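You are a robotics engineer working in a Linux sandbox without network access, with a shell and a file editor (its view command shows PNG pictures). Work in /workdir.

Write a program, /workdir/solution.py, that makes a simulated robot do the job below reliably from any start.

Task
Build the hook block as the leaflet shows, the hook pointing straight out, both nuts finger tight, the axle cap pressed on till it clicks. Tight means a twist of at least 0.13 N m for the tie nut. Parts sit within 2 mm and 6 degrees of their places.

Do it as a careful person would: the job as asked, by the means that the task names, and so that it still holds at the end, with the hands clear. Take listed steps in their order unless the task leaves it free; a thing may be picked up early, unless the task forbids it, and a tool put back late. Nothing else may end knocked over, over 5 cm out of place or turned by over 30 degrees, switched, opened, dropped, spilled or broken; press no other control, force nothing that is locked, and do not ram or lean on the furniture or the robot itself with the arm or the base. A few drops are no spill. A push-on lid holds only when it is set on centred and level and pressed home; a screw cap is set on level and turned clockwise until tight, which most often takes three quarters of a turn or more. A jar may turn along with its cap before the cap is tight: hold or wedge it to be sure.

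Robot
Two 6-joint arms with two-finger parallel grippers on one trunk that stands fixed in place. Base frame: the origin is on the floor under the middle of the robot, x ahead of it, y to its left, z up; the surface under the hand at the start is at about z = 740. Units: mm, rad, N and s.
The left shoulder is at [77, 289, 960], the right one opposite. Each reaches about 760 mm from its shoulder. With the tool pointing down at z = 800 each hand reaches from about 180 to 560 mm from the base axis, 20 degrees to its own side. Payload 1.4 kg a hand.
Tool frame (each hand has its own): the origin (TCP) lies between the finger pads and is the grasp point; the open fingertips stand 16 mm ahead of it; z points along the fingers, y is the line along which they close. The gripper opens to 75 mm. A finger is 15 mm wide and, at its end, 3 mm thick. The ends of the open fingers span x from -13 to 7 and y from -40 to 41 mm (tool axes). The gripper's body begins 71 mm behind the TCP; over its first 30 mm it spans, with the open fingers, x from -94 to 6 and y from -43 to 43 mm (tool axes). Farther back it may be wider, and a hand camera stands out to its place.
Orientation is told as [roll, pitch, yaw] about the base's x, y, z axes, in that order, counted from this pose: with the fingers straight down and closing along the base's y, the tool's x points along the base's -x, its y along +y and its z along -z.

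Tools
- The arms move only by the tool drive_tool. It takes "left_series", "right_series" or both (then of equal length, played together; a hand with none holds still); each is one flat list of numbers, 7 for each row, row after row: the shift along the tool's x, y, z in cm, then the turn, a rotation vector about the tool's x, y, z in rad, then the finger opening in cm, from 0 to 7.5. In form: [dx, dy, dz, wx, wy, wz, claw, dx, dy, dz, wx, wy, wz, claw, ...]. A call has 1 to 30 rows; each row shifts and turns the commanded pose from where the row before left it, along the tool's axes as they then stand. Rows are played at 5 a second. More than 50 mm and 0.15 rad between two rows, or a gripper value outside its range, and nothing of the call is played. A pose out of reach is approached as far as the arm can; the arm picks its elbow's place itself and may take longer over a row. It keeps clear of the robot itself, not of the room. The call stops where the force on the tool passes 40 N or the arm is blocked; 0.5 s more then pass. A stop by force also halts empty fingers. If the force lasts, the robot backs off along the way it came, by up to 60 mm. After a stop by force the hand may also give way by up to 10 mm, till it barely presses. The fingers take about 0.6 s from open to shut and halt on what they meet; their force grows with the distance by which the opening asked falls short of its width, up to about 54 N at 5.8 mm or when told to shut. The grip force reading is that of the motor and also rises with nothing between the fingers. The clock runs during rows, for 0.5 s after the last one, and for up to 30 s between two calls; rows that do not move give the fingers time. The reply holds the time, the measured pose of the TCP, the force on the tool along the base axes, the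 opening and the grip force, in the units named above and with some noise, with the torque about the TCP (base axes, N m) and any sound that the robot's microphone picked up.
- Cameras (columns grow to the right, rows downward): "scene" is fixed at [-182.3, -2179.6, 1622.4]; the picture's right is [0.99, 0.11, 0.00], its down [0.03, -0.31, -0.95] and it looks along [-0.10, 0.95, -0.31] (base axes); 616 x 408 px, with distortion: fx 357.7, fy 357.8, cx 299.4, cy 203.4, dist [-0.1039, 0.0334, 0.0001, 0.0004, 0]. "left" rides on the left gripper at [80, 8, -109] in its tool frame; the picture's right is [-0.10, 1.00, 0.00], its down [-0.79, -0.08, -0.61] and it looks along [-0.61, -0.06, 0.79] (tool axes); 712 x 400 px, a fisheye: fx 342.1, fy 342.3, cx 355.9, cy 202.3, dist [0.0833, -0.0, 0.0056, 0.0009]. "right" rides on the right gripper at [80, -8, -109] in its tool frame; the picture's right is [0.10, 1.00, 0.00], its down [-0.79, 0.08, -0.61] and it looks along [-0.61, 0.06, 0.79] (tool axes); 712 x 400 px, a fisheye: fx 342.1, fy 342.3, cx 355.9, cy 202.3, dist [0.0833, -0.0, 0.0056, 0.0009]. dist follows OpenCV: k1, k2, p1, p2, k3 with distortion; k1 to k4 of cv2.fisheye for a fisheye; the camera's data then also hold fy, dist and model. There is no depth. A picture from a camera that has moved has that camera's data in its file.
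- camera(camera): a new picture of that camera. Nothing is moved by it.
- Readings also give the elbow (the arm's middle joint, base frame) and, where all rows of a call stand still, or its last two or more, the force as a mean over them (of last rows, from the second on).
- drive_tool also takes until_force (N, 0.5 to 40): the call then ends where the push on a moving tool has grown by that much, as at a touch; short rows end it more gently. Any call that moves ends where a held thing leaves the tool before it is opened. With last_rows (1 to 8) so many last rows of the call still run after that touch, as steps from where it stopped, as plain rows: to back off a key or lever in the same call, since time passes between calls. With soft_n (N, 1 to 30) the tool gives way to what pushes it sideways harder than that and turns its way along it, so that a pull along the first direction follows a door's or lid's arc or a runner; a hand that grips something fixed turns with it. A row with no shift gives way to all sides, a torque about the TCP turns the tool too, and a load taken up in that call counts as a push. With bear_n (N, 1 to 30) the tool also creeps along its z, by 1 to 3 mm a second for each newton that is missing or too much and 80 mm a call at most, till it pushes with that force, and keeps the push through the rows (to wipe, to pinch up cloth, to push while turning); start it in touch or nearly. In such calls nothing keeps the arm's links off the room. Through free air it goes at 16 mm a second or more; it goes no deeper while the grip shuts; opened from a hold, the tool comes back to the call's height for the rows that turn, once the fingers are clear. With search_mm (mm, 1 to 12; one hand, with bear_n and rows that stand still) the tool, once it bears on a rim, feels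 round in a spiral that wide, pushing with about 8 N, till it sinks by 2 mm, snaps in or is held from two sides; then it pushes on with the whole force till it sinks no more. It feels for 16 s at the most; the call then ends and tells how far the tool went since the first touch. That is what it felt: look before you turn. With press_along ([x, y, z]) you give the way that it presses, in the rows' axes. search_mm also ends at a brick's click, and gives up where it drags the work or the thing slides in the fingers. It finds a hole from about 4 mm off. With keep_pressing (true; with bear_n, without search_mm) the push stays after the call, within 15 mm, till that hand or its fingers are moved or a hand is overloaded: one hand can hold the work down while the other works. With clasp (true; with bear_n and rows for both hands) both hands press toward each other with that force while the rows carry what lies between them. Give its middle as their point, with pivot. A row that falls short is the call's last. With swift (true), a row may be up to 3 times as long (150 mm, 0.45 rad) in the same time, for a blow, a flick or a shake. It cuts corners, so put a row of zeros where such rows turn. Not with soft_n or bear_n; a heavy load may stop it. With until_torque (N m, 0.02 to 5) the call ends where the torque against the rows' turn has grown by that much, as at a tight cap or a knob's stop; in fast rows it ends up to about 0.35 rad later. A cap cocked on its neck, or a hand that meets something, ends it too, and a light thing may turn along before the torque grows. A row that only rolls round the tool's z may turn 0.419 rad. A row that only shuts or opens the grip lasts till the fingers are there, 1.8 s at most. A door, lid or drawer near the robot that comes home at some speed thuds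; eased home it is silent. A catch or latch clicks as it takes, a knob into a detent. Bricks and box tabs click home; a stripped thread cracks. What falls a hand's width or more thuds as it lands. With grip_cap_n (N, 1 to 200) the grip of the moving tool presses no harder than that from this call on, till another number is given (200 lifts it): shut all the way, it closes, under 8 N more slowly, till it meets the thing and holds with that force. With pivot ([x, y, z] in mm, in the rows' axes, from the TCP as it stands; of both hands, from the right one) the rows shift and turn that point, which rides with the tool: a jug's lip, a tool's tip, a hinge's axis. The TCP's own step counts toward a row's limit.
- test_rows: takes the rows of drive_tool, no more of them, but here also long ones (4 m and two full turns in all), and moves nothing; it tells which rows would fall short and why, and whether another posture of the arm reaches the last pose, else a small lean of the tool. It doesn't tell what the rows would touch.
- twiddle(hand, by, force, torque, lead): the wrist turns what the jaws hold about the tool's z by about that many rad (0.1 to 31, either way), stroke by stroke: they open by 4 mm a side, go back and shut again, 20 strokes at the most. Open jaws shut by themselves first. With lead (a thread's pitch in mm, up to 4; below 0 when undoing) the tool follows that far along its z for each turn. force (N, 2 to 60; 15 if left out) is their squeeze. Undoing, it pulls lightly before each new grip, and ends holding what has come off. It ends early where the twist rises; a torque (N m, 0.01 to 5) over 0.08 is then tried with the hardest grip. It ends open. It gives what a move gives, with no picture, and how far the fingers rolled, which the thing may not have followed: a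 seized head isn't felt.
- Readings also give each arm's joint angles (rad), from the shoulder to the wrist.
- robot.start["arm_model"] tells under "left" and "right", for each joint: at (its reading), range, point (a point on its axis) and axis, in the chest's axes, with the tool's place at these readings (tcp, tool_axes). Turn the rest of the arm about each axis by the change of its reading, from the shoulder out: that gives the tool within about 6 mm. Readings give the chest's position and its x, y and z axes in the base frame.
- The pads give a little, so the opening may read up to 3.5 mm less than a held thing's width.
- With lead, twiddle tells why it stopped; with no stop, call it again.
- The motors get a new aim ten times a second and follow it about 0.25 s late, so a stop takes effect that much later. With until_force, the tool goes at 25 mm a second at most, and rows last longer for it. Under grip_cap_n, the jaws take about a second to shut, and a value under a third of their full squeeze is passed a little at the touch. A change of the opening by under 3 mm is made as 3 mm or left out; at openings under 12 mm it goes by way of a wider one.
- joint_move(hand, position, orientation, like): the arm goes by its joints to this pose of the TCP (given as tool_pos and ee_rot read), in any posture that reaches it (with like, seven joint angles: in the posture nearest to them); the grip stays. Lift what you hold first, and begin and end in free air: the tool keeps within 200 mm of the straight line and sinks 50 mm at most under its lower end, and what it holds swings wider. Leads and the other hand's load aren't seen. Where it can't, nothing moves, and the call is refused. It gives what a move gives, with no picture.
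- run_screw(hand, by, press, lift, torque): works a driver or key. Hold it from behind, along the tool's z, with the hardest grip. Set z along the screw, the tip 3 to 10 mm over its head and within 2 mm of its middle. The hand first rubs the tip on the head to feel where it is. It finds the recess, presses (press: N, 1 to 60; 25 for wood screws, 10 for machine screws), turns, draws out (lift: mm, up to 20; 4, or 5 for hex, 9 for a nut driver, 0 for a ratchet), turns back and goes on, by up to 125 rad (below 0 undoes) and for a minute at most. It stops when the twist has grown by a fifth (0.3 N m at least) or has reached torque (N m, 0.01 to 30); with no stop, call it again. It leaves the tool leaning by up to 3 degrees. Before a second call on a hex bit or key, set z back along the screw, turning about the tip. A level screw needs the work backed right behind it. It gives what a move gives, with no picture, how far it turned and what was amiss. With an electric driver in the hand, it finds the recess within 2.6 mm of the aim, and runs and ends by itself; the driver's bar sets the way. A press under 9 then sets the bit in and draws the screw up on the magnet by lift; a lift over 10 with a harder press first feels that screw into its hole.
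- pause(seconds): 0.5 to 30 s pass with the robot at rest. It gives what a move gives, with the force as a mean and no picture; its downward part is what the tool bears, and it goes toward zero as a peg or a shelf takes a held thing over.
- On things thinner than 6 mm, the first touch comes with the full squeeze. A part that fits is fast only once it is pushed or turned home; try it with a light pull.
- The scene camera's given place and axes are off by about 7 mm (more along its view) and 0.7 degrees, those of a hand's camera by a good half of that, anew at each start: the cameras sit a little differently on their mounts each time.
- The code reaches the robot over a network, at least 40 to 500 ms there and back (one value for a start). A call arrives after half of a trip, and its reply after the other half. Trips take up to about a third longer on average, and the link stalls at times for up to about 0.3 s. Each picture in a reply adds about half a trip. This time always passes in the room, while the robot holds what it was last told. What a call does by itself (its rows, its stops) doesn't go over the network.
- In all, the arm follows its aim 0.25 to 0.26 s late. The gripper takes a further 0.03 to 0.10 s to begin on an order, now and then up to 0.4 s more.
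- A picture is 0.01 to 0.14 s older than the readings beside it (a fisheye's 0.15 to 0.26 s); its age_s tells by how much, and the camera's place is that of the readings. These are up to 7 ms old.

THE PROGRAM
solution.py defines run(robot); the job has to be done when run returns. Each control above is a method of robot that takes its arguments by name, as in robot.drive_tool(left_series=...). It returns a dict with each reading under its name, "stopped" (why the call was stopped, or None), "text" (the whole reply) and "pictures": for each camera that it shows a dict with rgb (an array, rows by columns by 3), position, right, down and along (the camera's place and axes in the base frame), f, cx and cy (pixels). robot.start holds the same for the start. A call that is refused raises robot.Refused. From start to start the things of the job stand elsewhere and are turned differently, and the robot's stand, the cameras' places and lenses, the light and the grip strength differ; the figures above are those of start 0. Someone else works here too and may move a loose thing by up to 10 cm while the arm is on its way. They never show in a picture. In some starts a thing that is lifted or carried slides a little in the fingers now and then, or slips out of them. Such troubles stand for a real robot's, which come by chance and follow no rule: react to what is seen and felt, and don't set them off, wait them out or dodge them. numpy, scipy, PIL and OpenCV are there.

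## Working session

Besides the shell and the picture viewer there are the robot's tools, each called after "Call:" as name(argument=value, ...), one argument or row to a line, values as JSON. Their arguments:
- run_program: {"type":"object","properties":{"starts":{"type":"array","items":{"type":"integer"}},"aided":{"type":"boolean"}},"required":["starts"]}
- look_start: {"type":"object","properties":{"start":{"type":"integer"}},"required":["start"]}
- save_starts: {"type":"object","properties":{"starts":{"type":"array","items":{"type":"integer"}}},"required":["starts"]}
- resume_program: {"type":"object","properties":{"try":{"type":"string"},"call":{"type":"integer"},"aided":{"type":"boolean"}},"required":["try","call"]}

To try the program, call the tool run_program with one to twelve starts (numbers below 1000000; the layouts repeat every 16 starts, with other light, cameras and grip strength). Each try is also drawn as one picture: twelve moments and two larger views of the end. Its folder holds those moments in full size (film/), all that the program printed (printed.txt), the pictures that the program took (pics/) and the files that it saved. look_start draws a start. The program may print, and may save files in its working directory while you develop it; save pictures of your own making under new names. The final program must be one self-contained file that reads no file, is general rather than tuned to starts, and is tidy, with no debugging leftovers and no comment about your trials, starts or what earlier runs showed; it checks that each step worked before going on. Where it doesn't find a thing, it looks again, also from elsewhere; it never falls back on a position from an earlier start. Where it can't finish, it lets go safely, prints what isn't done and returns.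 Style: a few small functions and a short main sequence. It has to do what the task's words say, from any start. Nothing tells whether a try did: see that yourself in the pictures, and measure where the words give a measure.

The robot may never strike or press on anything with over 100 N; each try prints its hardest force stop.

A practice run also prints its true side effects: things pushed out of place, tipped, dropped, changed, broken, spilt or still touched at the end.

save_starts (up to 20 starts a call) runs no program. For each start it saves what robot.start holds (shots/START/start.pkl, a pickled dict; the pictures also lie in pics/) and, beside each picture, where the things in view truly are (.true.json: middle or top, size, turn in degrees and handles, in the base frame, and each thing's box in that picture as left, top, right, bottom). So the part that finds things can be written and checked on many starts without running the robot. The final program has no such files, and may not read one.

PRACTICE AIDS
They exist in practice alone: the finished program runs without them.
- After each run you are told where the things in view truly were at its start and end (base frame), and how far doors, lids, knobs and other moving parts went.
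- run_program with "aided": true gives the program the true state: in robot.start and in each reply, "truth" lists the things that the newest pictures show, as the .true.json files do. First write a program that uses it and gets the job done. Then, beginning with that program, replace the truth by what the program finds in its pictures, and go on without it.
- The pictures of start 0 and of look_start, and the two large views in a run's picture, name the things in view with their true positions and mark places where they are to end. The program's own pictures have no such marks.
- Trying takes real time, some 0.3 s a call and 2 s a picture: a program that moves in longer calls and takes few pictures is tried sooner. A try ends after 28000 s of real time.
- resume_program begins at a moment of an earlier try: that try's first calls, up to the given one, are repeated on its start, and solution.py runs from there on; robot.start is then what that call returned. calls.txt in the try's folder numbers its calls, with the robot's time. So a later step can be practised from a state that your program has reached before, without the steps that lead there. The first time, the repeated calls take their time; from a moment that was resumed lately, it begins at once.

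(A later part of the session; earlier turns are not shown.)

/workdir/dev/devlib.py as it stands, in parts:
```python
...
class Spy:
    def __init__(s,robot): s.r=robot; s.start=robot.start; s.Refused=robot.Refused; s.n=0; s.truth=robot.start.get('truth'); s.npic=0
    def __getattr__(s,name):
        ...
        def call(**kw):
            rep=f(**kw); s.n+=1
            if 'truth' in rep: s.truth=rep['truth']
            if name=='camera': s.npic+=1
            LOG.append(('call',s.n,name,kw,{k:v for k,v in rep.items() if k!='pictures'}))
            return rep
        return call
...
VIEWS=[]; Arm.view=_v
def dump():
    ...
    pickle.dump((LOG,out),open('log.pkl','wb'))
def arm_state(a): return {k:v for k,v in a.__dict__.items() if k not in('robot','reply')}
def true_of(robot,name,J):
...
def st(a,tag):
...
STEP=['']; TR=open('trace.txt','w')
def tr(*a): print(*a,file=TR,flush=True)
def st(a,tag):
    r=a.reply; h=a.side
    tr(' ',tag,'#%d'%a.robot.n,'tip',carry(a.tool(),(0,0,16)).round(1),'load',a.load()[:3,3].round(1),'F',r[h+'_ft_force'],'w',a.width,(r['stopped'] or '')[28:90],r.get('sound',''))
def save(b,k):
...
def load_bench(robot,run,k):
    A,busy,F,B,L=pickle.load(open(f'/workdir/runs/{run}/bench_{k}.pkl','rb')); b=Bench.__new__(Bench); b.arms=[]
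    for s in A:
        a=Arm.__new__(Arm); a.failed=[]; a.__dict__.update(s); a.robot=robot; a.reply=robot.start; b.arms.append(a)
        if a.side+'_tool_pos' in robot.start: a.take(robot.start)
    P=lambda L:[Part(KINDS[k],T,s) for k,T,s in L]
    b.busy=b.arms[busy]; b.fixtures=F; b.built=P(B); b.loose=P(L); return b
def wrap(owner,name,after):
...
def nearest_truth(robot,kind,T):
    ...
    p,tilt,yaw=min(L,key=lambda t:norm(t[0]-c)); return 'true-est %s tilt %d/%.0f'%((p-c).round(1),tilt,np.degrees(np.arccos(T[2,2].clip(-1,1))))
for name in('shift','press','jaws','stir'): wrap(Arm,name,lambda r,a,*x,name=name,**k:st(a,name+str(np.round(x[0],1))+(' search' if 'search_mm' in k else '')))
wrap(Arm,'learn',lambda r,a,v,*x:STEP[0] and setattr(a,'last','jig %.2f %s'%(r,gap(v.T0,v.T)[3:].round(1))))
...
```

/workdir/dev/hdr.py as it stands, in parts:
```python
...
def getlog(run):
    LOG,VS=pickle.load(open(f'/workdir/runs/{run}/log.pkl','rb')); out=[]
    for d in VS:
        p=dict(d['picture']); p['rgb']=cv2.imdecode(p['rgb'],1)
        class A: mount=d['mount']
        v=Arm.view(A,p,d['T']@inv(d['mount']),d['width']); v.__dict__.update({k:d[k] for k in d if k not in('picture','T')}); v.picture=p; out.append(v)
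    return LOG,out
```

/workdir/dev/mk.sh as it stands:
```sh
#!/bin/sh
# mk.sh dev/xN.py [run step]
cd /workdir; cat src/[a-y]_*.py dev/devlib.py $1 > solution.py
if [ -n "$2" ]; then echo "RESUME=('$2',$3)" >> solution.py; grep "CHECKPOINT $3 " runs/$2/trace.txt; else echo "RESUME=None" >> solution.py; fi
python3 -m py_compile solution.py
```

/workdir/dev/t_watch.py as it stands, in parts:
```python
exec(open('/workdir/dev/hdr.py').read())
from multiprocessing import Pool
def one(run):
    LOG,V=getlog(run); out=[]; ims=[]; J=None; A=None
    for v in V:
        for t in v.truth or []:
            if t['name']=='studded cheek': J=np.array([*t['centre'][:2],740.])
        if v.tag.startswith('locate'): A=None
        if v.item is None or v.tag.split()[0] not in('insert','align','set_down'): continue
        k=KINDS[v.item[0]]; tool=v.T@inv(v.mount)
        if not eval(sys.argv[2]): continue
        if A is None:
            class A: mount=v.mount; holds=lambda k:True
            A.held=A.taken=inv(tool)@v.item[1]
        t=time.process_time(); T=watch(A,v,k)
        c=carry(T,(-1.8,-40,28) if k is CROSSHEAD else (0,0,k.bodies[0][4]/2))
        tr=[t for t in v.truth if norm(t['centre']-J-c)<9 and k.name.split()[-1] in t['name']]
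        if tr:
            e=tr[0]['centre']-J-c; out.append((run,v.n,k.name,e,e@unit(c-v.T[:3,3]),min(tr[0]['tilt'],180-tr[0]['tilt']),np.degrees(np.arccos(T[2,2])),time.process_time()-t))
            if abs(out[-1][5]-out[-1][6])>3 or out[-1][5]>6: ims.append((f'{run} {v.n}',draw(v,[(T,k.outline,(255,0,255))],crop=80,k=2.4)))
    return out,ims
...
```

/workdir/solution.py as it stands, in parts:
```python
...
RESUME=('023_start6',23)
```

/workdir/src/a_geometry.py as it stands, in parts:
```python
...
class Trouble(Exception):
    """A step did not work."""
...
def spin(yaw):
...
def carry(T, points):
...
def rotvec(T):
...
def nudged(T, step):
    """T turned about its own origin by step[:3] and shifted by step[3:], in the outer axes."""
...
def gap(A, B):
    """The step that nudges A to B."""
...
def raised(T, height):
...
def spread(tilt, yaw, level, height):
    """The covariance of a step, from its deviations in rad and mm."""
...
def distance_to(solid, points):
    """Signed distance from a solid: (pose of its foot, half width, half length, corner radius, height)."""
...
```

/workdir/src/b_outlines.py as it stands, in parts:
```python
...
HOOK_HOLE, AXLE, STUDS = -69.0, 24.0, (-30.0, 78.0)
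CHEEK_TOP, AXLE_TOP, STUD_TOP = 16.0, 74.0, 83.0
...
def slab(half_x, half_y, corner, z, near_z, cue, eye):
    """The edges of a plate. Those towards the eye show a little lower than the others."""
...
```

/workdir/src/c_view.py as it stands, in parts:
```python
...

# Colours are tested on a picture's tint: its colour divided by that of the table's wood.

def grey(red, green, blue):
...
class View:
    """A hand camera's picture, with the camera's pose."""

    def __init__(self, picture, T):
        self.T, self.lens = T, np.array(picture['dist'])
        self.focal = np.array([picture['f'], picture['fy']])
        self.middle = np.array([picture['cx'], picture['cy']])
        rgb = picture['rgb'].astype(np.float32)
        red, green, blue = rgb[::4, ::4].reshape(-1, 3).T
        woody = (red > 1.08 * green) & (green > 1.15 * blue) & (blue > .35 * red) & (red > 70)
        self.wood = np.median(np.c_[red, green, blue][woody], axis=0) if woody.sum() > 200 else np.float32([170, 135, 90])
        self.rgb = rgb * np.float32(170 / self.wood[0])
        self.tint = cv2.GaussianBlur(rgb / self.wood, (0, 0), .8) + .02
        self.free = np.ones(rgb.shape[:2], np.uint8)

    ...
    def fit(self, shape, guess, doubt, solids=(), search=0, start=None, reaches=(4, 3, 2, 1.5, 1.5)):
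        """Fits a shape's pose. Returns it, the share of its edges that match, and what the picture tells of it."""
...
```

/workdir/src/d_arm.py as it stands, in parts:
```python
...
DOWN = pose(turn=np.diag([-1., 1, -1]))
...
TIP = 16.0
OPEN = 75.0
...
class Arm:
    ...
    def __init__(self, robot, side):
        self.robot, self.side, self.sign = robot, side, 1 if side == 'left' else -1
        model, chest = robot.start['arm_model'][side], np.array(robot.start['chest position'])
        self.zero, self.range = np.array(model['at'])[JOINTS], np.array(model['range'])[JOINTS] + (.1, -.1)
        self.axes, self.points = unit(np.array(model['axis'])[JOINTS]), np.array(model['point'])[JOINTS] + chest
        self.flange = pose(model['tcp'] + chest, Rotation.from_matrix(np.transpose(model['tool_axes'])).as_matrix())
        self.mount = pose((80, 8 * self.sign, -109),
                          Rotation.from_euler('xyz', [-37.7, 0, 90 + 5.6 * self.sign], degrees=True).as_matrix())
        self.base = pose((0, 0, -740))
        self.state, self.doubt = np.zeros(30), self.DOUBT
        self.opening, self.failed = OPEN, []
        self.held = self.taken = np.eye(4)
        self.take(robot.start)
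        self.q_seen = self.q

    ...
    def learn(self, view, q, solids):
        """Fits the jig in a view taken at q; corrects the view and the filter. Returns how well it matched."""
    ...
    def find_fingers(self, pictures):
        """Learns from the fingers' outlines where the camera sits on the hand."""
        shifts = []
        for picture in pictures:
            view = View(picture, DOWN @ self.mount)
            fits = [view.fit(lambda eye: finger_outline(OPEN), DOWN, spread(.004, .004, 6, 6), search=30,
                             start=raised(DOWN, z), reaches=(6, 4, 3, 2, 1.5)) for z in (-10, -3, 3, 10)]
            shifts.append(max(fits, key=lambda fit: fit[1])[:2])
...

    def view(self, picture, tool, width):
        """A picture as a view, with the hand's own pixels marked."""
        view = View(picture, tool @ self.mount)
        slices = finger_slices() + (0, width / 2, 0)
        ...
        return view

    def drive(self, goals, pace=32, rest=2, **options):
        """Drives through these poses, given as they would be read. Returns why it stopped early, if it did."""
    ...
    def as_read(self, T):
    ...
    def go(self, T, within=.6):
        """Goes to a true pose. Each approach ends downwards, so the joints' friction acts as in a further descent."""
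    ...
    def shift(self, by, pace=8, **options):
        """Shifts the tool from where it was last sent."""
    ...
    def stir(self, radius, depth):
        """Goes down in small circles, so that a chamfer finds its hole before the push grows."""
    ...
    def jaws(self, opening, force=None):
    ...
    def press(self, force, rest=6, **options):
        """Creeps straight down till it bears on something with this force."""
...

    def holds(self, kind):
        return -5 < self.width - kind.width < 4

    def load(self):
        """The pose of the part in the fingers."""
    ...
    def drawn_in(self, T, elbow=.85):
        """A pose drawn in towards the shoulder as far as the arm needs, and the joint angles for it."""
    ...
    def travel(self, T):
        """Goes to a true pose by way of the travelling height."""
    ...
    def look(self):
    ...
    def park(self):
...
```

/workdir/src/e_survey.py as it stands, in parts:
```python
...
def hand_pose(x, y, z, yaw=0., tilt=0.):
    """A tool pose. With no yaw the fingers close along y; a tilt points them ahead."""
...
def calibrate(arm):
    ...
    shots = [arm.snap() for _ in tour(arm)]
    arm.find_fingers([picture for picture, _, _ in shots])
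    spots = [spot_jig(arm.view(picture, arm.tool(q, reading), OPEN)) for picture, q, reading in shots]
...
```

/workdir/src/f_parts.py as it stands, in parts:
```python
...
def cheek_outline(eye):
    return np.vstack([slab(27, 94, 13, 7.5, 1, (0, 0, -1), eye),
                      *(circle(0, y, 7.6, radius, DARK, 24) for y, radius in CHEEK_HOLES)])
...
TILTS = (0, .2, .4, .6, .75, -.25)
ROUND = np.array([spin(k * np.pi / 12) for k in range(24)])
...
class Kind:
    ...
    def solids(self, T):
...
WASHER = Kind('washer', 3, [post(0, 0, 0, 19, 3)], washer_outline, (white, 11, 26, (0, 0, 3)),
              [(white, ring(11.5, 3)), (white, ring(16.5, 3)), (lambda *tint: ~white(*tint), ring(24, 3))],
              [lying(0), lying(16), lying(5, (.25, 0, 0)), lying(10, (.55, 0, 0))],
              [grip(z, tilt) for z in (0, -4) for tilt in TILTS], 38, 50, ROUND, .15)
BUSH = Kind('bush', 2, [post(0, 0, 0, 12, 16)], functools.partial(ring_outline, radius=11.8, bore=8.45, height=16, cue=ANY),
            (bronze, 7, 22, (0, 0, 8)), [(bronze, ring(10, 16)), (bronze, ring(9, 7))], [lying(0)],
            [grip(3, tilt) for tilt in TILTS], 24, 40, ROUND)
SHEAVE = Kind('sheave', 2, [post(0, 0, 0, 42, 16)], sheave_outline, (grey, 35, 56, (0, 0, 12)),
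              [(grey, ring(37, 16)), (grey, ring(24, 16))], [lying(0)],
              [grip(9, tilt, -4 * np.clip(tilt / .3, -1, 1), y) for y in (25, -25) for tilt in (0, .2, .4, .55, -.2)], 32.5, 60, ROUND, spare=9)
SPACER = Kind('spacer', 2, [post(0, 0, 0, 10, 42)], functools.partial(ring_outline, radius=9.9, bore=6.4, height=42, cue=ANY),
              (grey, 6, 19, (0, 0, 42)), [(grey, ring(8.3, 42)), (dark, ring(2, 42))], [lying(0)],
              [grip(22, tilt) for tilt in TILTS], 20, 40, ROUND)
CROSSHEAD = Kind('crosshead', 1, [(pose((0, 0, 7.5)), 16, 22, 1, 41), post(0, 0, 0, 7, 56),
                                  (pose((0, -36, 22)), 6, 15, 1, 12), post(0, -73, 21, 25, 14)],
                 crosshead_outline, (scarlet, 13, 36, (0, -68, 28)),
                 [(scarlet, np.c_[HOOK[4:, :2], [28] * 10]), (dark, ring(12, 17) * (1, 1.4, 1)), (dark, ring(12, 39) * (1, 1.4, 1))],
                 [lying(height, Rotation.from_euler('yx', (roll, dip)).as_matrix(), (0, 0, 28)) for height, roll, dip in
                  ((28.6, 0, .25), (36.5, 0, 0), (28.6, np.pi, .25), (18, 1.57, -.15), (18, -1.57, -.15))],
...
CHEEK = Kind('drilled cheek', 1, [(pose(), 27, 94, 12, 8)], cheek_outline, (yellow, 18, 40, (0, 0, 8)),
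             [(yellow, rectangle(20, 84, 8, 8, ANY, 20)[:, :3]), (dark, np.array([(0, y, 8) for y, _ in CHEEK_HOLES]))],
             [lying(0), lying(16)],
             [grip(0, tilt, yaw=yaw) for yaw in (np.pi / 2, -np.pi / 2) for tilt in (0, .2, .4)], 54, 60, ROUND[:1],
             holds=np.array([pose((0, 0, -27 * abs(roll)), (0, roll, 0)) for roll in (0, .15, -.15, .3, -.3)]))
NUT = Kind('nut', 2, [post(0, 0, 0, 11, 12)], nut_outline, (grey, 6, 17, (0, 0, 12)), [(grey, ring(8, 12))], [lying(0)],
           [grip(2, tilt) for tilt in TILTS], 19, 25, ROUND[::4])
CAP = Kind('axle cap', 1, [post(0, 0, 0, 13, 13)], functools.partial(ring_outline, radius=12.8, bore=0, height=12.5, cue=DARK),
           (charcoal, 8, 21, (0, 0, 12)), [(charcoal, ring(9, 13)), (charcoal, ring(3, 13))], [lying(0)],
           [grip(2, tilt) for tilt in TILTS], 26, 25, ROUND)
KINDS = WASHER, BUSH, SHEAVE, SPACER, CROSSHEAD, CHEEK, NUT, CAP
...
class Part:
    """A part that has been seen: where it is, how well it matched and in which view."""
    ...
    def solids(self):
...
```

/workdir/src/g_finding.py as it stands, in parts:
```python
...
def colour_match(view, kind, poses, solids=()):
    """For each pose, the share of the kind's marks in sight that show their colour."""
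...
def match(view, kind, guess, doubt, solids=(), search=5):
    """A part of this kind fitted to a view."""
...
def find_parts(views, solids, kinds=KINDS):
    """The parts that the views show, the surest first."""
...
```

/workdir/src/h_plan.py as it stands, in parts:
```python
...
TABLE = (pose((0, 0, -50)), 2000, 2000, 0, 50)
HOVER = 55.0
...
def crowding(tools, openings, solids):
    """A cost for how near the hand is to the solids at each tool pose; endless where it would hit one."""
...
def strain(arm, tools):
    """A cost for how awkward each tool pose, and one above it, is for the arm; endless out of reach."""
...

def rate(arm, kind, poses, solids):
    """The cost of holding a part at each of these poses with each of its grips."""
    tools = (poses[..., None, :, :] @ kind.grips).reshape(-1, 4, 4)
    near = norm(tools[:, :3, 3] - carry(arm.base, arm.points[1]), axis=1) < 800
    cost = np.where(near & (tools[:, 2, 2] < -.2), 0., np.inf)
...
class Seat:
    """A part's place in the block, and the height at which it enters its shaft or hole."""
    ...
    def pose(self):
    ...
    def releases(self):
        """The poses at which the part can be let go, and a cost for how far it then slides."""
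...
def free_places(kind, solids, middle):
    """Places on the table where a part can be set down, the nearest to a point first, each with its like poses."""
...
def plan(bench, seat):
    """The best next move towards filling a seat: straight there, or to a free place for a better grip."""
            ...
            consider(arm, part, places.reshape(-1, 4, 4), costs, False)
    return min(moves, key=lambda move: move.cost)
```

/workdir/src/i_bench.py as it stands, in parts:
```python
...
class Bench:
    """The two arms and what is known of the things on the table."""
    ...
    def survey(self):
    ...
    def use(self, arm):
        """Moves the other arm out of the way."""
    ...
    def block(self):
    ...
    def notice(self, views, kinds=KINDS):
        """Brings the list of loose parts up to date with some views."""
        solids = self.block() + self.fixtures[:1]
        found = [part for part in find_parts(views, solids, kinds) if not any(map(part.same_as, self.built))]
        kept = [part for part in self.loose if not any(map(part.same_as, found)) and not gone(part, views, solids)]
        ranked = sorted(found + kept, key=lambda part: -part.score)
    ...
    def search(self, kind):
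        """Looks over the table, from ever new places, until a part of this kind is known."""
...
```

```bash
cd /workdir; python3 - <<'E'
def sub(fn,a,b,n=1):
    s=open(fn).read(); assert a in s,(fn,a); open(fn,'w').write(s.replace(a,b))
sub('src/c_view.py','''    def __init__(self, picture, T):
''','''    def __init__(self, picture, T, hue):
''')
sub('src/c_view.py','''        red, green, blue = rgb[::4, ::4].reshape(-1, 3).T
        woody = (red > 1.08 * green) & (green > 1.15 * blue) & (blue > .35 * red) & (red > 70)
        self.wood = np.median(np.c_[red, green, blue][woody], axis=0) if woody.sum() > 200 else np.float32([170, 135, 90])
        self.rgb = rgb * np.float32(170 / self.wood[0])
        self.tint = cv2.GaussianBlur(rgb / self.wood, (0, 0), .8) + .02
''','''        wood = np.float32(hue / hue[0] * wood_colour(picture)[0])
        self.rgb = rgb * (170 / wood[0])
        self.tint = cv2.GaussianBlur(rgb / wood, (0, 0), .8) + .02
''')
sub('src/c_view.py','''# Colours are tested on a picture's tint: its colour divided by that of the table's wood.
''','''def wood_colour(picture):
    pixels = picture['rgb'][::4, ::4].reshape(-1, 3)
    red, green, blue = pixels.T
    woody = (red > 1.08 * green) & (green > 1.15 * blue) & (blue > .35 * red) & (red > 70)
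    return np.median(pixels[woody], axis=0) if woody.sum() > 200 else np.array([170., 135, 90])


# Colours are tested on a picture's tint: its colour divided by that of the table's wood.
''')
sub('src/d_arm.py','''        shifts = []
        for picture in pictures:
            view = View(picture, DOWN @ self.mount)
''','''        shifts = []
        for picture in pictures:
            view = View(picture, DOWN @ self.mount, self.hue)
''')
sub('src/d_arm.py','view = View(picture, tool @ self.mount)','view = View(picture, tool @ self.mount, self.hue)')
sub('src/d_arm.py','''        self.opening, self.failed = OPEN, []
        self.held = self.taken = np.eye(4)
''','''        self.hue, self.opening, self.failed = np.ones(3), OPEN, []
        self.kind, self.held, self.taken = None, np.eye(4), np.eye(4)
''')
sub('src/d_arm.py','''    def holds(self, kind):
        return -5 < self.width - kind.width < 4
''','''    def holds(self):
        return self.kind is not None and -5 < self.width - self.kind.width < 4

    def heard(self, *sounds):
        return any(sound in str(self.reply.get('heard')) for sound in sounds)
''')
sub('src/e_survey.py','''    arm.find_fingers(''','''    arm.hue = np.median([wood_colour(picture) for picture, _, _ in shots], axis=0)
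    arm.find_fingers(''')
sub('src/f_parts.py','slab(27, 94, 13, 7.5, 1, (0, 0, -1), eye)','slab(27, 94, 13, 7.5, 1, (.6, 0, -1), eye)')
sub('dev/hdr.py',"class A: mount=d['mount']","class A: mount=d['mount']; hue=hue_of[d['side']]")
sub('dev/hdr.py',"    for d in VS:\n","    hue_of={s:np.median([wood_colour(dict(rgb=cv2.imdecode(d['picture']['rgb'],1))) for d in [d for d in VS if d['side']==s][:9]] or [np.ones(3)],axis=0) for s in('left','right')}\n    for d in VS:\n")
sub('dev/t_watch.py',"class A: mount=v.mount; holds=lambda k:True","class A: mount=v.mount; holds=lambda:True; kind=k")
sub('dev/t_watch.py',"watch(A,v,k)","watch(A,v)")

# planner: any grips, and the choice of a goal for what is truly held
s=open('src/h_plan.py').read()
s=s.replace('''def rate(arm, kind, poses, solids):
    """The cost of holding a part at each of these poses with each of its grips."""
    tools = (poses[..., None, :, :] @ kind.grips).reshape(-1, 4, 4)
''','''def rate(arm, kind, poses, solids, grips=None):
    """The cost of holding a part at each of these poses with each of its grips."""
    tools = (poses[..., None, :, :] @ (kind.grips if grips is None else grips)).reshape(-1, 4, 4)
''')
s=s.replace('''    return min(moves, key=lambda move: move.cost)
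''','''    best = min(moves, key=lambda move: move.cost)
    if not np.isfinite(best.cost):
        raise Trouble(f'the {kind.name} is out of reach')
    return best


def best_goal(bench, arm, goals, costs):
    """The goal that is the easiest to reach, as the part now lies in the fingers."""
    costs = costs + rate(arm, arm.kind, goals, bench.solids(), inv(arm.held)[None])[:, 0]
    if not np.isfinite(costs.min()):
        raise Trouble(f'the {arm.kind.name} lies badly in the fingers')
    return goals[costs.argmin()]
''')
open('src/h_plan.py','w').write(s)
E
cat > src/j_handling.py <<'E'
# ---------------------------------------------------------------- handling

def locate(bench, arm, part, search):
    """Corrects a loose part's pose from a close look."""
    kind, view = part.kind, arm.look()
    seen = match(view, kind, part.T, spread(max(.015, kind.wobble / 2), .1, 5, 2.5), bench.solids(part), search)
    if seen.score < .3:
        bench.loose.remove(part)
        bench.notice([view], [kind])
        raise Trouble(f'the {kind.name} is no longer in its place')
    part.T = seen.T


def take(bench, move):
    """Picks a part up."""
    arm, part, kind = bench.use(move.arm), move.part, move.part.kind
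    arm.opening = OPEN
    arm.travel(raised(part.T @ move.reach, HOVER))
    locate(bench, arm, part, 16)
    arm.go(raised(part.T @ move.reach, 26), 2)
    locate(bench, arm, part, 6)
    arm.opening = kind.width + kind.spare
    tool = part.T @ move.reach
    arm.go(raised(tool, 22))
    tips = carry(tool, [(0, side * kind.width / 2, TIP) for side in (1, -1)])
    scrape = kind in (WASHER, CHEEK) and min(distance_to(s, tips).min() for s in [TABLE, *bench.solids(part)]) < 3
    arm.drive([arm.as_read(raised(tool, 3 * scrape))], 6)
    if scrape:
        arm.press(4)
    if norm(gap(arm.tool(), tool)[3:]) < 7:
        arm.jaws(0, kind.force)
    offset = gap(arm.tool(), tool)[3:] * (1, 1, not scrape) @ tool[:3, :3]
    arm.kind = kind
    arm.held = arm.taken = pose(offset * (1, 0, 1)) @ inv(move.grip)
    if not arm.holds():
        arm.failed.append(arm.q)
        let_go(arm)
        raise Trouble(f'the fingers missed the {kind.name}')
    bench.loose.remove(part)
    arm.shift((0, 0, 30), 10)
    watch(arm, arm.look())


def watch(arm, view):
    """Measures how the part lies in the fingers, trusting how it was taken unless it has slid. Returns its pose."""
    if not arm.holds():
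        raise Trouble(f'the {arm.kind.name} left the fingers')
    tool, outline = view.T @ inv(arm.mount), arm.kind.outline
    axes = np.kron(np.eye(2), tool[:3, :3])
    loose, firm = (axes * np.square(doubt) @ axes.T for doubt in ([.05, .1, .06, 4, .7, 4], [.03, .05, .04, 1.5, .5, .8]))
    pivots = [pose((0, 0, TIP), (0, angle, 0)) @ pose((0, 0, -TIP)) for angle in np.linspace(-.6, .6, 11)]
    slid = max((view.fit(outline, tool @ pivot @ arm.taken, loose, search=20) for pivot in pivots), key=lambda fit: fit[1])
    stayed = view.fit(outline, tool @ arm.taken, firm, search=5)
    if slid[1] > max(.35, stayed[1] + .08):
        arm.held = arm.taken = inv(tool) @ slid[0]
    elif stayed[1] > .3:
        arm.held = inv(tool) @ stayed[0]
    return tool @ arm.held


def align(bench, arm, goal):
    """Brings the held part to a pose, watching both the part and the jig. Returns whether it is there."""
    for tries in range(7):
        arm.go(goal @ inv(arm.held), .4)
        view = arm.look()
        arm.learn(view, arm.q, bench.block() + arm.kind.solids(arm.load()))
        miss = gap(watch(arm, view), goal)
        if norm(miss[3:5]) < .6 + .15 * tries and abs(miss[5]) < 2.5 and norm(miss[:3]) < .025 + .004 * tries:
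            return True
    return False


def let_go(arm):
    arm.jaws(min(OPEN, arm.kind.width + arm.kind.spare))
    arm.kind = None
    arm.shift((0, 0, 50), 12)


def set_down(bench, arm, wish=None):
    """Puts the held part down on a free place: the one wished for, or else the easiest."""
    places = free_places(arm.kind, bench.solids(), arm.load()[:3, 3]).reshape(-1, 4, 4) if wish is None else wish[None]
    place = raised(best_goal(bench, arm, raised(places, 6), 0), -6)
    arm.travel(raised(place, 25) @ inv(arm.held))
    watch(arm, arm.look())
    arm.go(raised(place, 6) @ inv(arm.held))
    arm.press(3)
    bench.loose.append(Part(arm.kind, place, .5))
    let_go(arm)


def insert(bench, arm, seat):
    """Sets the held part on its shaft or into its hole, lowers it as far as the fingers can follow and lets go."""
    for radius in 2, 3, 4:
        goal = best_goal(bench, arm, *seat.releases())
        entry = raised(goal, seat.mouth - goal[2, 3])
        arm.travel(raised(entry, 20) @ inv(arm.held))
        view = arm.look()
        arm.learn(view, arm.q, bench.block() + arm.kind.solids(arm.load()))
        watch(arm, view)
        if not align(bench, arm, raised(entry, 3.5)):
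            continue
        arm.stir(radius, arm.load()[2, 3] - seat.mouth + 3)
        arm.shift((0, 0, -4), 2)
        T = watch(arm, arm.look())
        if T[2, 3] < seat.mouth - 4 and abs(T[2, 2]) > .98:
            arm.shift((0, 0, min(0, goal[2, 3] - T[2, 3])), 5, until_force=15)
            return let_go(arm)
        arm.shift((0, 0, 20))
    arm.failed.append(arm.q)
    raise Trouble(f'the {seat.kind.name} did not go on')


def recover(bench, seat):
    """After trouble, sets down what the hand still holds, or looks for what it has lost."""
    arm = bench.busy
    arm.shift((0, 0, 30))
    if arm.holds():
        set_down(bench, arm)
    elif arm.kind:
        let_go(arm)
        bench.notice([arm.look()], [seat.kind])


# ---------------------------------------------------------------- checking a seat

def inspect(bench, seat):
    """Looks at a seat. Returns the part on its shaft, at whatever height fits best, or None."""
    arm = bench.busy
    arm.opening = OPEN
    arm.travel(arm.drawn_in(hand_pose(-10, seat.y, 135, 0, .15))[0])
    view = arm.look()
    arm.learn(view, arm.q, bench.block() + seat.kind.solids(seat.pose()))
    heights = np.arange(0, seat.mouth - seat.z + 2, 3)
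    poses = np.array([raised(seat.pose(), z) @ turn for turn in ROUND[:4 if seat.kind is NUT else 1] for z in heights])
    shares = colour_match(view, seat.kind, poses, bench.block()) - poses[:, 2, 3] / 500
    doubt = spread(.04, .15, 1.5 if seat.kind is SHEAVE else .6, 2)
    tries = [match(view, seat.kind, T, doubt, bench.block(), 0) for T in poses[[0, *np.argsort(-shares)[:8]]]]
    return max(tries, key=lambda part: part.score)


def touch(bench, part, opening):
    """Sets the fingertips, opened so far, on the top of a part in the block. Returns the arm."""
    grips = np.array([grip(part.kind.bodies[0][4] + 4, tilt) for tilt in TILTS])
    tools = (pose(part.T[:3, 3]) @ ROUND[:, None] @ grips).reshape(-1, 4, 4)
    room = crowding(tools, [opening], bench.solids(part))
    costs = {arm: strain(arm, tools) + room + .3 * (arm is not bench.busy) for arm in bench.arms}
    arm = bench.use(min(costs, key=lambda arm: costs[arm].min()))
    tool, arm.opening = tools[costs[arm].argmin()], opening
    arm.travel(raised(tool, 20))
    arm.learn(arm.look(), arm.q, bench.block() + part.solids())
    arm.go(tool)
    arm.press(3)
    return arm


E
cat > src/k_fastening.py <<'E'
# ---------------------------------------------------------------- nuts and cap

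PITCH = 1.75
TWIST = .25


def plan_stroke(bench, nut):
    """The arm, the tool's first pose on the nut and the angle of the easiest clockwise stroke."""
    options = []
    for arm in bench.arms:
        costs = rate(arm, NUT, nut.T @ ROUND[::2], bench.solids(nut)) + 2 * (arm is not bench.busy)
        for steps in 2, 4:
            worst = np.max([np.roll(costs, k, 0) for k in range(steps + 1)], axis=0)[::2]
            flat, grip = np.unravel_index(worst.argmin(), worst.shape)
            options.append((worst.min() - steps / 2, arm, NUT.alike[flat] @ NUT.grips[grip], steps * np.pi / 6))
    cost, *stroke = min(options, key=lambda option: option[0])
    if not np.isfinite(cost):
        raise Trouble('a nut is out of reach')
    return stroke


def twist(arm, nut, angle):
    """Turns the gripped nut clockwise till it resists. Returns by how much it turned."""
    axis, first = nut.T[:3, 3], arm.tool()
    way = arm.as_read(np.array([pose(axis - (0, 0, PITCH * turn / (2 * np.pi))) @ spin(-turn) @ pose(-axis) @ first
                                for turn in np.linspace(0, angle, 9)]))
    arm.drive(pose((arm.reading - way[0])[:3, 3]) @ way[1:], 28, until_torque=TWIST)
    turned = -rotvec(arm.tool() @ inv(first))[2]
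    nut.T = raised(nut.T, -PITCH * turned / (2 * np.pi)) @ spin(-turned)
    return turned


def tighten(bench, nut, seat_height):
    """Runs a nut down its stud, stroke by stroke, till it sits on the cheek and twice withstands the twist."""
    for _ in range(60):
        arm, reach, angle = plan_stroke(bench, nut)
        bench.use(arm).opening = 36
        if norm(gap(arm.tool(), nut.T @ reach)[3:]) > 20:
            arm.travel(raised(nut.T @ reach, 20))
        arm.drive([arm.as_read(raised(nut.T @ reach, 6))])
        arm.go(nut.T @ reach, 1)
        view = arm.look()
        arm.learn(view, arm.q, bench.block())
        T, edges, _ = view.fit(NUT.outline, nut.T, spread(.02, .15, .7, 1), search=4)
        if edges < .25:
            raise Trouble('a nut is no longer on its stud')
        nut.T = nudged(nut.T, gap(nut.T, T) * (0, 0, 1, 0, 0, 1))
        if norm(gap(arm.tool(), nut.T @ reach) * (20, 20, 20, 1, 1, 1)) > 1.5:
            arm.go(nut.T @ reach, 1)
        arm.jaws(0, 32)
        if nut.T[2, 3] > seat_height + 8.5:
            arm.press(3)
        tight = (twist(arm, nut, angle) < angle - .2 and nut.T[2, 3] < seat_height + 1.5
                 and twist(arm, nut, .5) < .2 and arm.reply['stopped'])
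        arm.jaws(36)
        if tight:
            return arm.shift((0, 0, 50), 12)
    raise Trouble('a nut did not get tight')


def snap_on(bench, cap):
    """Presses on the cap with shut fingers, ever harder, till it clicks."""
    arm = touch(bench, cap, 0)
    for force in 8, 14, 20, 26, 32:
        arm.press(force, 10)
        if arm.heard('snap', 'click'):
            return arm.shift((0, 0, 50), 12)
    raise Trouble('the axle cap did not click')


E
cat > src/y_steps.py <<'E'
# ---------------------------------------------------------------- the job

SEATS = [Seat(WASHER, AXLE, 16, AXLE_TOP), Seat(BUSH, AXLE, 19, AXLE_TOP), Seat(SHEAVE, AXLE, 19, AXLE_TOP),
         Seat(WASHER, AXLE, 35, AXLE_TOP), Seat(BUSH, AXLE, 38, AXLE_TOP), Seat(SHEAVE, AXLE, 38, AXLE_TOP),
         Seat(WASHER, AXLE, 54, AXLE_TOP), *(Seat(SPACER, y, 16, STUD_TOP) for y in STUDS),
         Seat(CROSSHEAD, HOOK_HOLE, 8.5, CHEEK_TOP), Seat(CHEEK, 0, 58, STUD_TOP),
         *(Seat(NUT, y, 76, STUD_TOP) for y in STUDS), Seat(CAP, AXLE, 67.5, AXLE_TOP)]


def fill(bench, seat):
    """Fetches a part for a seat and puts it there. Returns it as it is then seen."""
    for _ in range(8):
        bench.search(seat.kind)
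        move = plan(bench, seat)
        try:
            take(bench, move)
            if not move.seats:
                set_down(bench, move.arm, move.goal)
                continue
            insert(bench, move.arm, seat)
            part = inspect(bench, seat)
            return part
        except Trouble:
            recover(bench, seat)
    raise Trouble(f'the {seat.kind.name} could not be put in its place')


def build(bench, seat):
    part = fill(bench, seat)
    part.T = seat.pose() @ spin(rotvec(part.T)[2])
    bench.built.append(part)
    if seat.kind is NUT:
        tighten(bench, part, 66)
    if seat.kind is CAP:
        snap_on(bench, part)


E
cat > dev/x7.py <<'E'
def run(robot):
    robot=Spy(robot)
    try:
        if RESUME: b=load_bench(robot,*RESUME); robot.n=int(open(f'/workdir/runs/{RESUME[0]}/trace.txt').read().split(f'CHECKPOINT {RESUME[1]} call ')[1].split()[0])
        else: b=Bench(robot); b.survey(); tr('LOOSE',[(p.kind.name,*p.T[:3,3].round().tolist(),round(float(p.score),2)) for p in b.loose])
        save(b,len(b.built))
        for k,seat in list(enumerate(SEATS))[len(b.built):]:
            STEP[0]=seat.kind.name; tr('STEP',k,seat.kind.name)
            build(b,seat); save(b,k+1)
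        b.busy.park(); print('DONE')
    except Exception: traceback.print_exc(); tr(traceback.format_exc()[-300:])
    tr('cpu',time.process_time()); dump()
E
python3 - <<'E'
s=open('/workdir/dev/devlib.py').read()
a=s.index("for name in('shift','press'")
s=s[:a]+'''for name in('shift','press','jaws','stir'): wrap(Arm,name,lambda r,a,*x,name=name,**k:st(a,name+str(np.round(x[0],1))))
wrap(Arm,'learn',lambda r,a,v,*x:STEP[0] and setattr(a,'last','jig %.2f %s'%(r,gap(v.T0,v.T)[3:].round(1))))
wrap(G,'plan',lambda m,b,s:tr(' plan',m.arm.side,'%.1f'%m.cost,'at',m.part.T[:3,3].round(),'tilts %.2f %.2f'%(np.arccos(-(m.part.T@m.reach)[2,2].clip(-1,1)),np.arccos(-(m.goal@m.grip)[2,2].clip(-1,1))),'goal',m.goal[:3,3].round(),'seats' if m.seats else 'RELAY'))
wrap(G,'locate',lambda r,b,a,p,s:(setattr(VIEWS[-1],'item',(KINDS.index(p.kind),p.T)),tr('  locate #%d'%a.robot.n,p.T[:3,3].round(1),nearest_truth(a.robot,p.kind,p.T))))
wrap(G,'watch',lambda T,a,v:(setattr(v,'item',(KINDS.index(a.kind),T)),tr('  watch #%d'%a.robot.n,a.__dict__.pop('last',''),'at',T[:3,3].round(1),'lean',(T[:2,2]*57.3).round(1),'held',a.held[:3,3].round(1),'SLID' if a.held is a.taken else (a.held-a.taken)[:3,3].round(1),nearest_truth(a.robot,a.kind,T))))
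wrap(G,'inspect',lambda p,b,s:(setattr(VIEWS[-1],'item',(KINDS.index(p.kind),p.T)),tr('  inspect #%d %.2f'%(b.busy.robot.n,p.score),(p.T[:3,3]-s.pose()[:3,3]).round(1),nearest_truth(b.busy.robot,p.kind,s.pose()))) if p else tr('  inspect NONE'))
wrap(G,'twist',lambda r,a,n,ang:(setattr(VIEWS[-1],'item',(6,n.T@spin(r))),tr('  twist #%d %.2f/%.2f z %.1f'%(a.robot.n,r,ang,n.T[2,3]),a.side,'tilt %.2f'%np.arccos(-a.tool()[2,2].clip(-1,1)),'q6 %.2f'%a.q[5],a.reply[a.side+'_ft_force'],a.width,'STOP' if a.reply['stopped'] else '',nearest_truth(a.robot,NUT,n.T))))
wrap(Bench,'notice',lambda r,b,V,kinds=KINDS:STEP[0] and tr('  notice',len(V),[(p.kind.name,*p.T[:3,3].round().tolist(),round(float(p.score),2)) for p in b.loose if p.kind.name==STEP[0]]))
def _ti(self,*a): Exception.__init__(self,*a); tr('TROUBLE',*a)
Trouble.__init__=_ti
'''
s=s.replace("r.get('sound','')","r.get('heard','')")
s=s.replace("            if name=='camera': s.npic+=1\n","            if name=='camera': s.npic+=1\n            if rep.get('heard') or 'left the tool' in str(rep.get('stopped')): tr('EVENT #%d'%s.n,rep.get('heard'),str(rep.get('stopped'))[:70])\n")
s=s.replace("a.failed=[]; a.__dict__","a.failed=[]; a.kind=None; a.hue=np.array([180.,150,113]); a.__dict__")
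s=s.replace("if k not in('robot','reply')}","if k not in('robot','reply','kind')}")
open('/workdir/dev/devlib.py','w').write(s)
E
sh dev/mk.sh dev/x7.py; python3 dev/t_det.py "[1,2,3,6,8,12]" | grep -v leaf | cut -c1-250
```

```text
1 wa: 80 79 80 bu: 68 57 sh: 67 68 sp: 71 71 cr: 55 ch: 77 F53@0,0 F36@109,-216 nu: 69 71 ca: 74 
2 wa: 80 78 80 bu: 62 51 sh: 70 68 sp: 69 71 cr: 60 ch: 66 F43@-1,0 nu: 70 74 ca: 70 
3 wa: 81 82 71 bu: 59 64 sh: 64 62 sp: 66 67 cr: 65 ch: 69 F46@-2,0 nu: 67 67 ca: 64 
6 wa: 80 81 80 bu: 57 56 sh: 70 67 sp: 71 70 cr: 68 ch: 69 F43@-1,0 nu: 69 72 ca: 66 
8 wa: 79 79 78 F42@-36,228 bu: 60 61 sh: 68 70 sp: 75 69 cr: 67 ch: 74 F50@-2,1 F36@103,-286 nu: 73 69 F36@-31,239 ca: 76 
12 wa: 78 e[ 5.  3. -1.] 77 80 bu: 67 59 sh: 74 72 sp: 74 70 cr: 62 ch: 75 F44@-2,0 nu: 68 76 ca: 74 
```

```bash
cd /workdir; python3 - <<'E'
def sub(fn,a,b,n=1):
    s=open(fn).read(); assert a in s,(fn,a); open(fn,'w').write(s.replace(a,b))
sub('src/i_bench.py','''        found = [part for part in find_parts(views, solids, kinds) if not any(map(part.same_as, self.built))]
''','''        placed = [Part(CHEEK, pose((0, 0, 8))), *self.built]
        found = [part for part in find_parts(views, solids, kinds) if not any(map(part.same_as, placed))]
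''')
E
sh dev/mk.sh dev/x7.py
```

```text
(no output)
```

Call:
run_program(
  starts=[0,1,5,7,9,10,13,15],
  aided=true,
)

```text
start 0: the program ran to its end; ended at 1663 s after 809 calls; force stops 0; side effects: none; picture: runs/025_start0/film.png
truly, at the start (base frame, mm): sheave washer middle [367.0, 284.0, 741.0], turned -46.0 degrees; sheave bush middle [322.0, 18.0, 748.0], turned -3.0 degrees; rope sheave middle [382.0, 99.0, 748.0], turned -84.0 degrees; sheave washer middle [284.0, 250.0, 757.0], turned -105.0 degrees; sheave bush middle [534.0, 301.0, 748.0], turned 163.0 degrees; rope sheave middle [266.0, 238.0, 748.0], turned 80.0 degrees; sheave washer middle [428.0, 65.0, 750.0], turned -133.0 degrees; spacer tube middle [233.0, 24.0, 761.0], turned -116.0 degrees; spacer tube middle [325.0, -241.0, 761.0], turned -165.0 degrees; crosshead with hook middle [547.0, -262.0, 759.0], turned -85.0 degrees; drilled cheek middle [531.0, -440.0, 760.0], turned -64.0 degrees; tie nut middle [289.0, -305.0, 746.0], turned 132.0 degrees; tie nut middle [356.0, -558.0, 746.0], turned -174.0 degrees; axle cap middle [319.0, -137.0, 746.0], turned -132.0 degrees; studded cheek middle [415.0, -129.0, 786.0], turned -90.0 degrees; long washer rest middle [500.0, 140.0, 748.0], turned -90.0 degrees
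truly, at the end (base frame, mm): sheave washer middle [421.0, -88.0, 813.0], turned 14.0 degrees; sheave bush middle [415.0, -105.0, 767.0], turned 20.0 degrees; rope sheave middle [415.0, -105.0, 775.0], turned -99.0 degrees; sheave washer middle [415.0, -105.0, 757.0], turned -61.0 degrees; sheave bush middle [415.0, -105.0, 794.0], turned 89.0 degrees; rope sheave middle [415.0, -105.0, 803.0], turned 141.0 degrees; sheave washer middle [415.0, -105.0, 785.0], turned -164.0 degrees; spacer tube middle [233.0, 24.0, 761.0], turned -116.0 degrees; spacer tube middle [325.0, -241.0, 761.0], turned -165.0 degrees; crosshead with hook middle [547.0, -262.0, 759.0], turned -85.0 degrees; drilled cheek middle [531.0, -440.0, 760.0], turned -64.0 degrees; tie nut middle [289.0, -305.0, 746.0], turned 132.0 degrees; axle cap middle [315.0, -140.0, 746.0], turned -130.0 degrees; studded cheek middle [415.0, -129.0, 786.0], turned -90.0 degrees; long washer rest middle [500.0, 140.0, 748.0], turned -90.0 degrees; hook rest middle [400.0, -390.0, 748.0], turned -90.0 degrees
Traceback (most recent call last):
  File "solution.py", line 1432, in run
    build(b,seat); save(b,k+1)
    ~~~~~^^^^^^^^
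  File "solution.py", line 1331, in build
    part = fill(bench, seat)
  File "solution.py", line 1327, in fill
    raise Trouble(f'the {seat.kind.name} could not be put in its place')
<run_path>.Trouble: the washer could not be put in its place

start 1: the program did not end by itself; ended at 91 s after 38 calls; force stops 0; side effects: none; picture: runs/025_start1/film.png
truly, at the start (base frame, mm): sheave washer middle [255.0, 136.0, 741.0], turned -10.0 degrees; sheave bush middle [194.0, 50.0, 748.0], turned -8.0 degrees; rope sheave middle [553.0, 241.0, 748.0], turned 135.0 degrees; sheave washer middle [518.0, 375.0, 741.0], turned 115.0 degrees; sheave bush middle [499.0, 91.0, 748.0], turned -110.0 degrees; rope sheave middle [318.0, 276.0, 748.0], turned -62.0 degrees; sheave washer middle [420.0, 139.0, 753.0], turned 96.0 degrees; spacer tube middle [363.0, -197.0, 761.0], turned -89.0 degrees; spacer tube middle [471.0, 13.0, 761.0], turned 60.0 degrees; crosshead with hook middle [273.0, -302.0, 777.0], turned -66.0 degrees; drilled cheek middle [459.0, -293.0, 760.0], turned -109.0 degrees; tie nut middle [190.0, -401.0, 746.0], turned 155.0 degrees; tie nut middle [254.0, 82.0, 746.0], turned 3.0 degrees; axle cap middle [445.0, -129.0, 746.0], turned -114.0 degrees; studded cheek middle [365.0, -29.0, 786.0], turned -90.0 degrees; long washer rest middle [428.0, 239.0, 748.0], turned -84.0 degrees
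truly, at the end (base frame, mm): sheave washer middle [255.0, 136.0, 741.0], turned -10.0 degrees; sheave bush middle [194.0, 50.0, 748.0], turned -8.0 degrees; rope sheave middle [553.0, 241.0, 748.0], turned 135.0 degrees; sheave washer middle [518.0, 375.0, 741.0], turned 115.0 degrees; sheave bush middle [499.0, 91.0, 748.0], turned -110.0 degrees; rope sheave middle [318.0, 276.0, 748.0], turned -62.0 degrees; sheave washer middle [420.0, 139.0, 753.0], turned 96.0 degrees; spacer tube middle [363.0, -197.0, 761.0], turned -89.0 degrees; spacer tube middle [471.0, 13.0, 761.0], turned 60.0 degrees; crosshead with hook middle [273.0, -302.0, 777.0], turned -66.0 degrees; drilled cheek middle [459.0, -293.0, 760.0], turned -109.0 degrees; tie nut middle [190.0, -401.0, 746.0], turned 155.0 degrees; tie nut middle [254.0, 82.0, 746.0], turned 3.0 degrees; axle cap middle [445.0, -129.0, 746.0], turned -114.0 degrees; studded cheek middle [365.0, -29.0, 786.0], turned -90.0 degrees; hook rest middle [261.0, -273.0, 748.0], turned -66.0 degrees

start 5: the simulator could not run this start; take another

start 7: the simulator could not run this start; take another

start 9: the program did not end by itself; ended at 1517 s after 788 calls; force stops 0; side effects: hb nut1 is still touched; picture: runs/025_start9/film.png
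truly, at the start (base frame, mm): sheave washer middle [411.0, 282.0, 741.0], turned 149.0 degrees; sheave bush middle [498.0, 0.0, 748.0], turned 170.0 degrees; rope sheave middle [414.0, 117.0, 748.0], turned -3.0 degrees; sheave washer middle [308.0, -30.0, 741.0], turned -65.0 degrees; sheave bush middle [528.0, -130.0, 748.0], turned 126.0 degrees; rope sheave middle [353.0, 233.0, 748.0], turned -94.0 degrees; sheave washer middle [318.0, 300.0, 741.0], turned 141.0 degrees; spacer tube middle [404.0, 2.0, 761.0], turned 121.0 degrees; spacer tube middle [290.0, -156.0, 761.0], turned -23.0 degrees; crosshead with hook middle [283.0, -555.0, 759.0], turned -104.0 degrees; drilled cheek middle [540.0, -405.0, 760.0], turned -90.0 degrees; tie nut middle [276.0, -310.0, 746.0], turned -35.0 degrees; tie nut middle [471.0, -319.0, 746.0], turned -124.0 degrees; axle cap middle [310.0, -102.0, 746.0], turned 162.0 degrees; studded cheek middle [415.0, -129.0, 786.0], turned -90.0 degrees; long washer rest middle [500.0, 140.0, 748.0], turned -90.0 degrees
truly, at the end (base frame, mm): rope sheave middle [415.0, -105.0, 773.0], turned -2.0 degrees; rope sheave middle [415.0, -105.0, 800.0], turned 143.0 degrees; sheave washer middle [415.0, -105.0, 810.0], turned 147.0 degrees; spacer tube middle [416.0, -159.0, 777.0], turned 147.0 degrees; spacer tube middle [416.0, -51.0, 777.0], turned 25.0 degrees; crosshead with hook middle [414.0, -238.0, 777.0], turned -90.0 degrees; drilled cheek middle [416.0, -129.0, 813.0], turned -90.0 degrees; tie nut middle [276.0, -310.0, 746.0], turned -35.0 degrees; tie nut middle [415.0, -159.0, 823.0], turned -149.0 degrees; axle cap middle [310.0, -102.0, 746.0], turned 162.0 degrees; studded cheek middle [415.0, -129.0, 786.0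], turned -90.0 degrees; hook rest middle [400.0, -390.0, 748.0], turned -90.0 degrees; cheek rest middle [540.0, -405.0, 748.0], turned -90.0 degrees; leaflet middle [713.0, -186.0, 873.0], turned -94.0 degrees; long washer rest middle [500.0, 140.0, 748.0], turned -90.0 degrees

start 10: the simulator could not run this start; take another

start 13: the simulator could not run this start; take another

start 15: the simulator could not run this start; take another
```

```bash
cd /workdir; ls runs/025*; tail -3 runs/025_start1/printed.txt runs/025_start1/trace.txt runs/025_start1/calls.txt runs/025_start9/printed.txt | cut -c1-300; grep -E "STEP|plan|inspect|TROUBLE|EVENT|SLID|notice" runs/025_start0/trace.txt | cut -c1-210
```

```text
runs/025_start0:
bench_0.pkl
bench_1.pkl
bench_2.pkl
bench_3.pkl
bench_4.pkl
bench_5.pkl
bench_6.pkl
calls.txt
film
film.png
log.pkl
pics
printed.txt
solution.py
trace.txt

runs/025_start1:
calls.txt
film
film.png
pics
printed.txt
solution.py
trace.txt

runs/025_start10:
pics
printed.txt
solution.py
trace.txt

runs/025_start13:
pics
printed.txt
solution.py
trace.txt

runs/025_start15:
pics
printed.txt
solution.py
trace.txt

runs/025_start5:
pics
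printed.txt
solution.py
trace.txt

runs/025_start7:
pics
printed.txt
solution.py
trace.txt

runs/025_start9:
bench_0.pkl
bench_1.pkl
bench_10.pkl
bench_11.pkl
bench_2.pkl
bench_3.pkl
bench_4.pkl
bench_5.pkl
bench_6.pkl
bench_7.pkl
bench_8.pkl
bench_9.pkl
calls.txt
film
film.png
pics
printed.txt
solution.py
trace.txt
STEP 0 washer
 plan left 2.6 at [ 12. 196.   7.] tilts 0.14 0.60 goal [ 0. 24. 32.] seats
  notice 1 [('washer', -131.0, 379.0, 16.0, 0.81), ('washer', -48.0, 413.0, -1.0, 0.8), ('washer', 17.0, 164.0, 0.0, 0.61)]
TROUBLE the washer is no longer in its place
 plan left 4.5 at [-131.  379.   16.] tilts 0.40 0.40 goal [ 0. 24. 32.] seats
  inspect #83 0.77 [ 0.   0.1 -0.3] true-est [ 0.   0.  -0.5] tilt 0/0
STEP 1 bush
 plan right 2.5 at [-93. 147.  -0.] tilts 0.00 0.00 goal [ 0. 24. 32.] seats
  inspect #108 0.59 [-0.2  0.  -0.1] true-est [0. 0. 0.] tilt 0/0
STEP 2 sheave
 plan right 3.0 at [-34. 228.   0.] tilts 0.00 0.00 goal [ 0. 24. 67.] seats
  inspect #145 0.22 [ 0.3 -0.7  6.3] true-est [ 0. -2. 11.] tilt 16/0
STEP 3 washer
 plan right 2.6 at [ 17. 164.   0.] tilts 0.03 0.00 goal [ 0. 24. 46.] seats
  inspect #182 0.50 [ 0.3 -0.2  9.9] true-est [ 0.   0.  12.5] tilt 12/0
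STEP 4 bush
 plan left 3.7 at [120. 430.  -0.] tilts 0.40 0.40 goal [ 0. 24. 46.] seats
  inspect #215 0.54 [ 0.3  0.  11.7] true-est [ 0.  0. 13.] tilt 3/0
STEP 5 sheave
 plan left 3.4 at [-150.  367.    0.] tilts 0.20 0.20 goal [ 0. 24. 67.] seats
  watch #226 jig 0.80 [-1.1 -0.6  0.5] at [-146.3  365.9   24.4] lean [ 3.2 -3.7] held [ -2.4 -25.4  28.2] SLID true-est [ 0.8  0.6 -1.4] tilt 5/5
  inspect #246 0.48 [-1.  -0.1 22.3] true-est [ 0. -1. -9.] tilt 11/0
STEP 6 washer
 plan left 7.0 at [-48. 413.  -1.] tilts 0.26 0.25 goal [ 0. 24. 59.] seats
TROUBLE the washer did not go on
  watch #340  at [-99.9  90.5  24.4] lean [ 0.4 -0. ] held [-7.  -0.1 18.2] SLID true-est [-0.1  0.5  2.1] tilt 2/0
 plan right 2.2 at [-100.   90.    0.] tilts 0.00 0.00 goal [ 0. 24. 67.] seats
TROUBLE the washer did not go on
 plan right 1.8 at [-130.   60.    0.] tilts 0.00 0.00 goal [ 0. 24. 67.] seats
TROUBLE the washer did not go on
 plan right 3.2 at [-130.   60.    0.] tilts 0.00 0.00 goal [ 0. 24. 67.] seats
TROUBLE the washer did not go on
 plan left 4.5 at [-100.  -60.    0.] tilts 0.60 0.60 goal [ 0. 24. 67.] seats
TROUBLE the washer did not go on
 plan right 5.1 at [-100.  120.    0.] tilts 0.40 0.40 goal [ 0. 24. 67.] seats
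  watch #643 jig 0.57 [ 0.5 -0.8  0.2] at [-2.2 21.2 98.6] lean [-1.7 -2. ] held [ 6.2  0.  15.3] SLID true-est [-0.8 -0.2  0.9] tilt 2/3
  watch #661 jig 0.64 [-0.1  0.4 -0. ] at [-0.9 24.  77.5] lean [0.4 1.3] held [ 7.5  0.2 15.1] SLID true-est [-0.2 -0.1  0. ] tilt 2/1
EVENT #674 None stopped in row 4 (right hand): the held thing left the tool; the comma
TROUBLE the washer left the fingers
  notice 1 []
  notice 6 [('washer', -74.0, 3.0, 5.0, 0.76)]
 plan right 4.6 at [-74.   3.   5.] tilts 0.42 0.75 goal [ 0. 24. 67.] seats
TROUBLE the washer did not go on
 plan right 5.8 at [-100.  -60.    0.] tilts 0.40 0.40 goal [ 0. 24. 67.] seats
  watch #788 jig 0.77 [ 0.  -0.   0.1] at [-0.1 24.  97.6] lean [ 0.4 -0.4] held [ 7.8 -0.  15.6] SLID true-est [-0.9  0.   0.9] tilt 1/1
EVENT #803 None stopped in row 23 (right hand): the held thing left the tool; the comm
TROUBLE the washer left the fingers
  notice 1 []
TROUBLE the washer could not be put in its placetail: option used in invalid context -- 3
```

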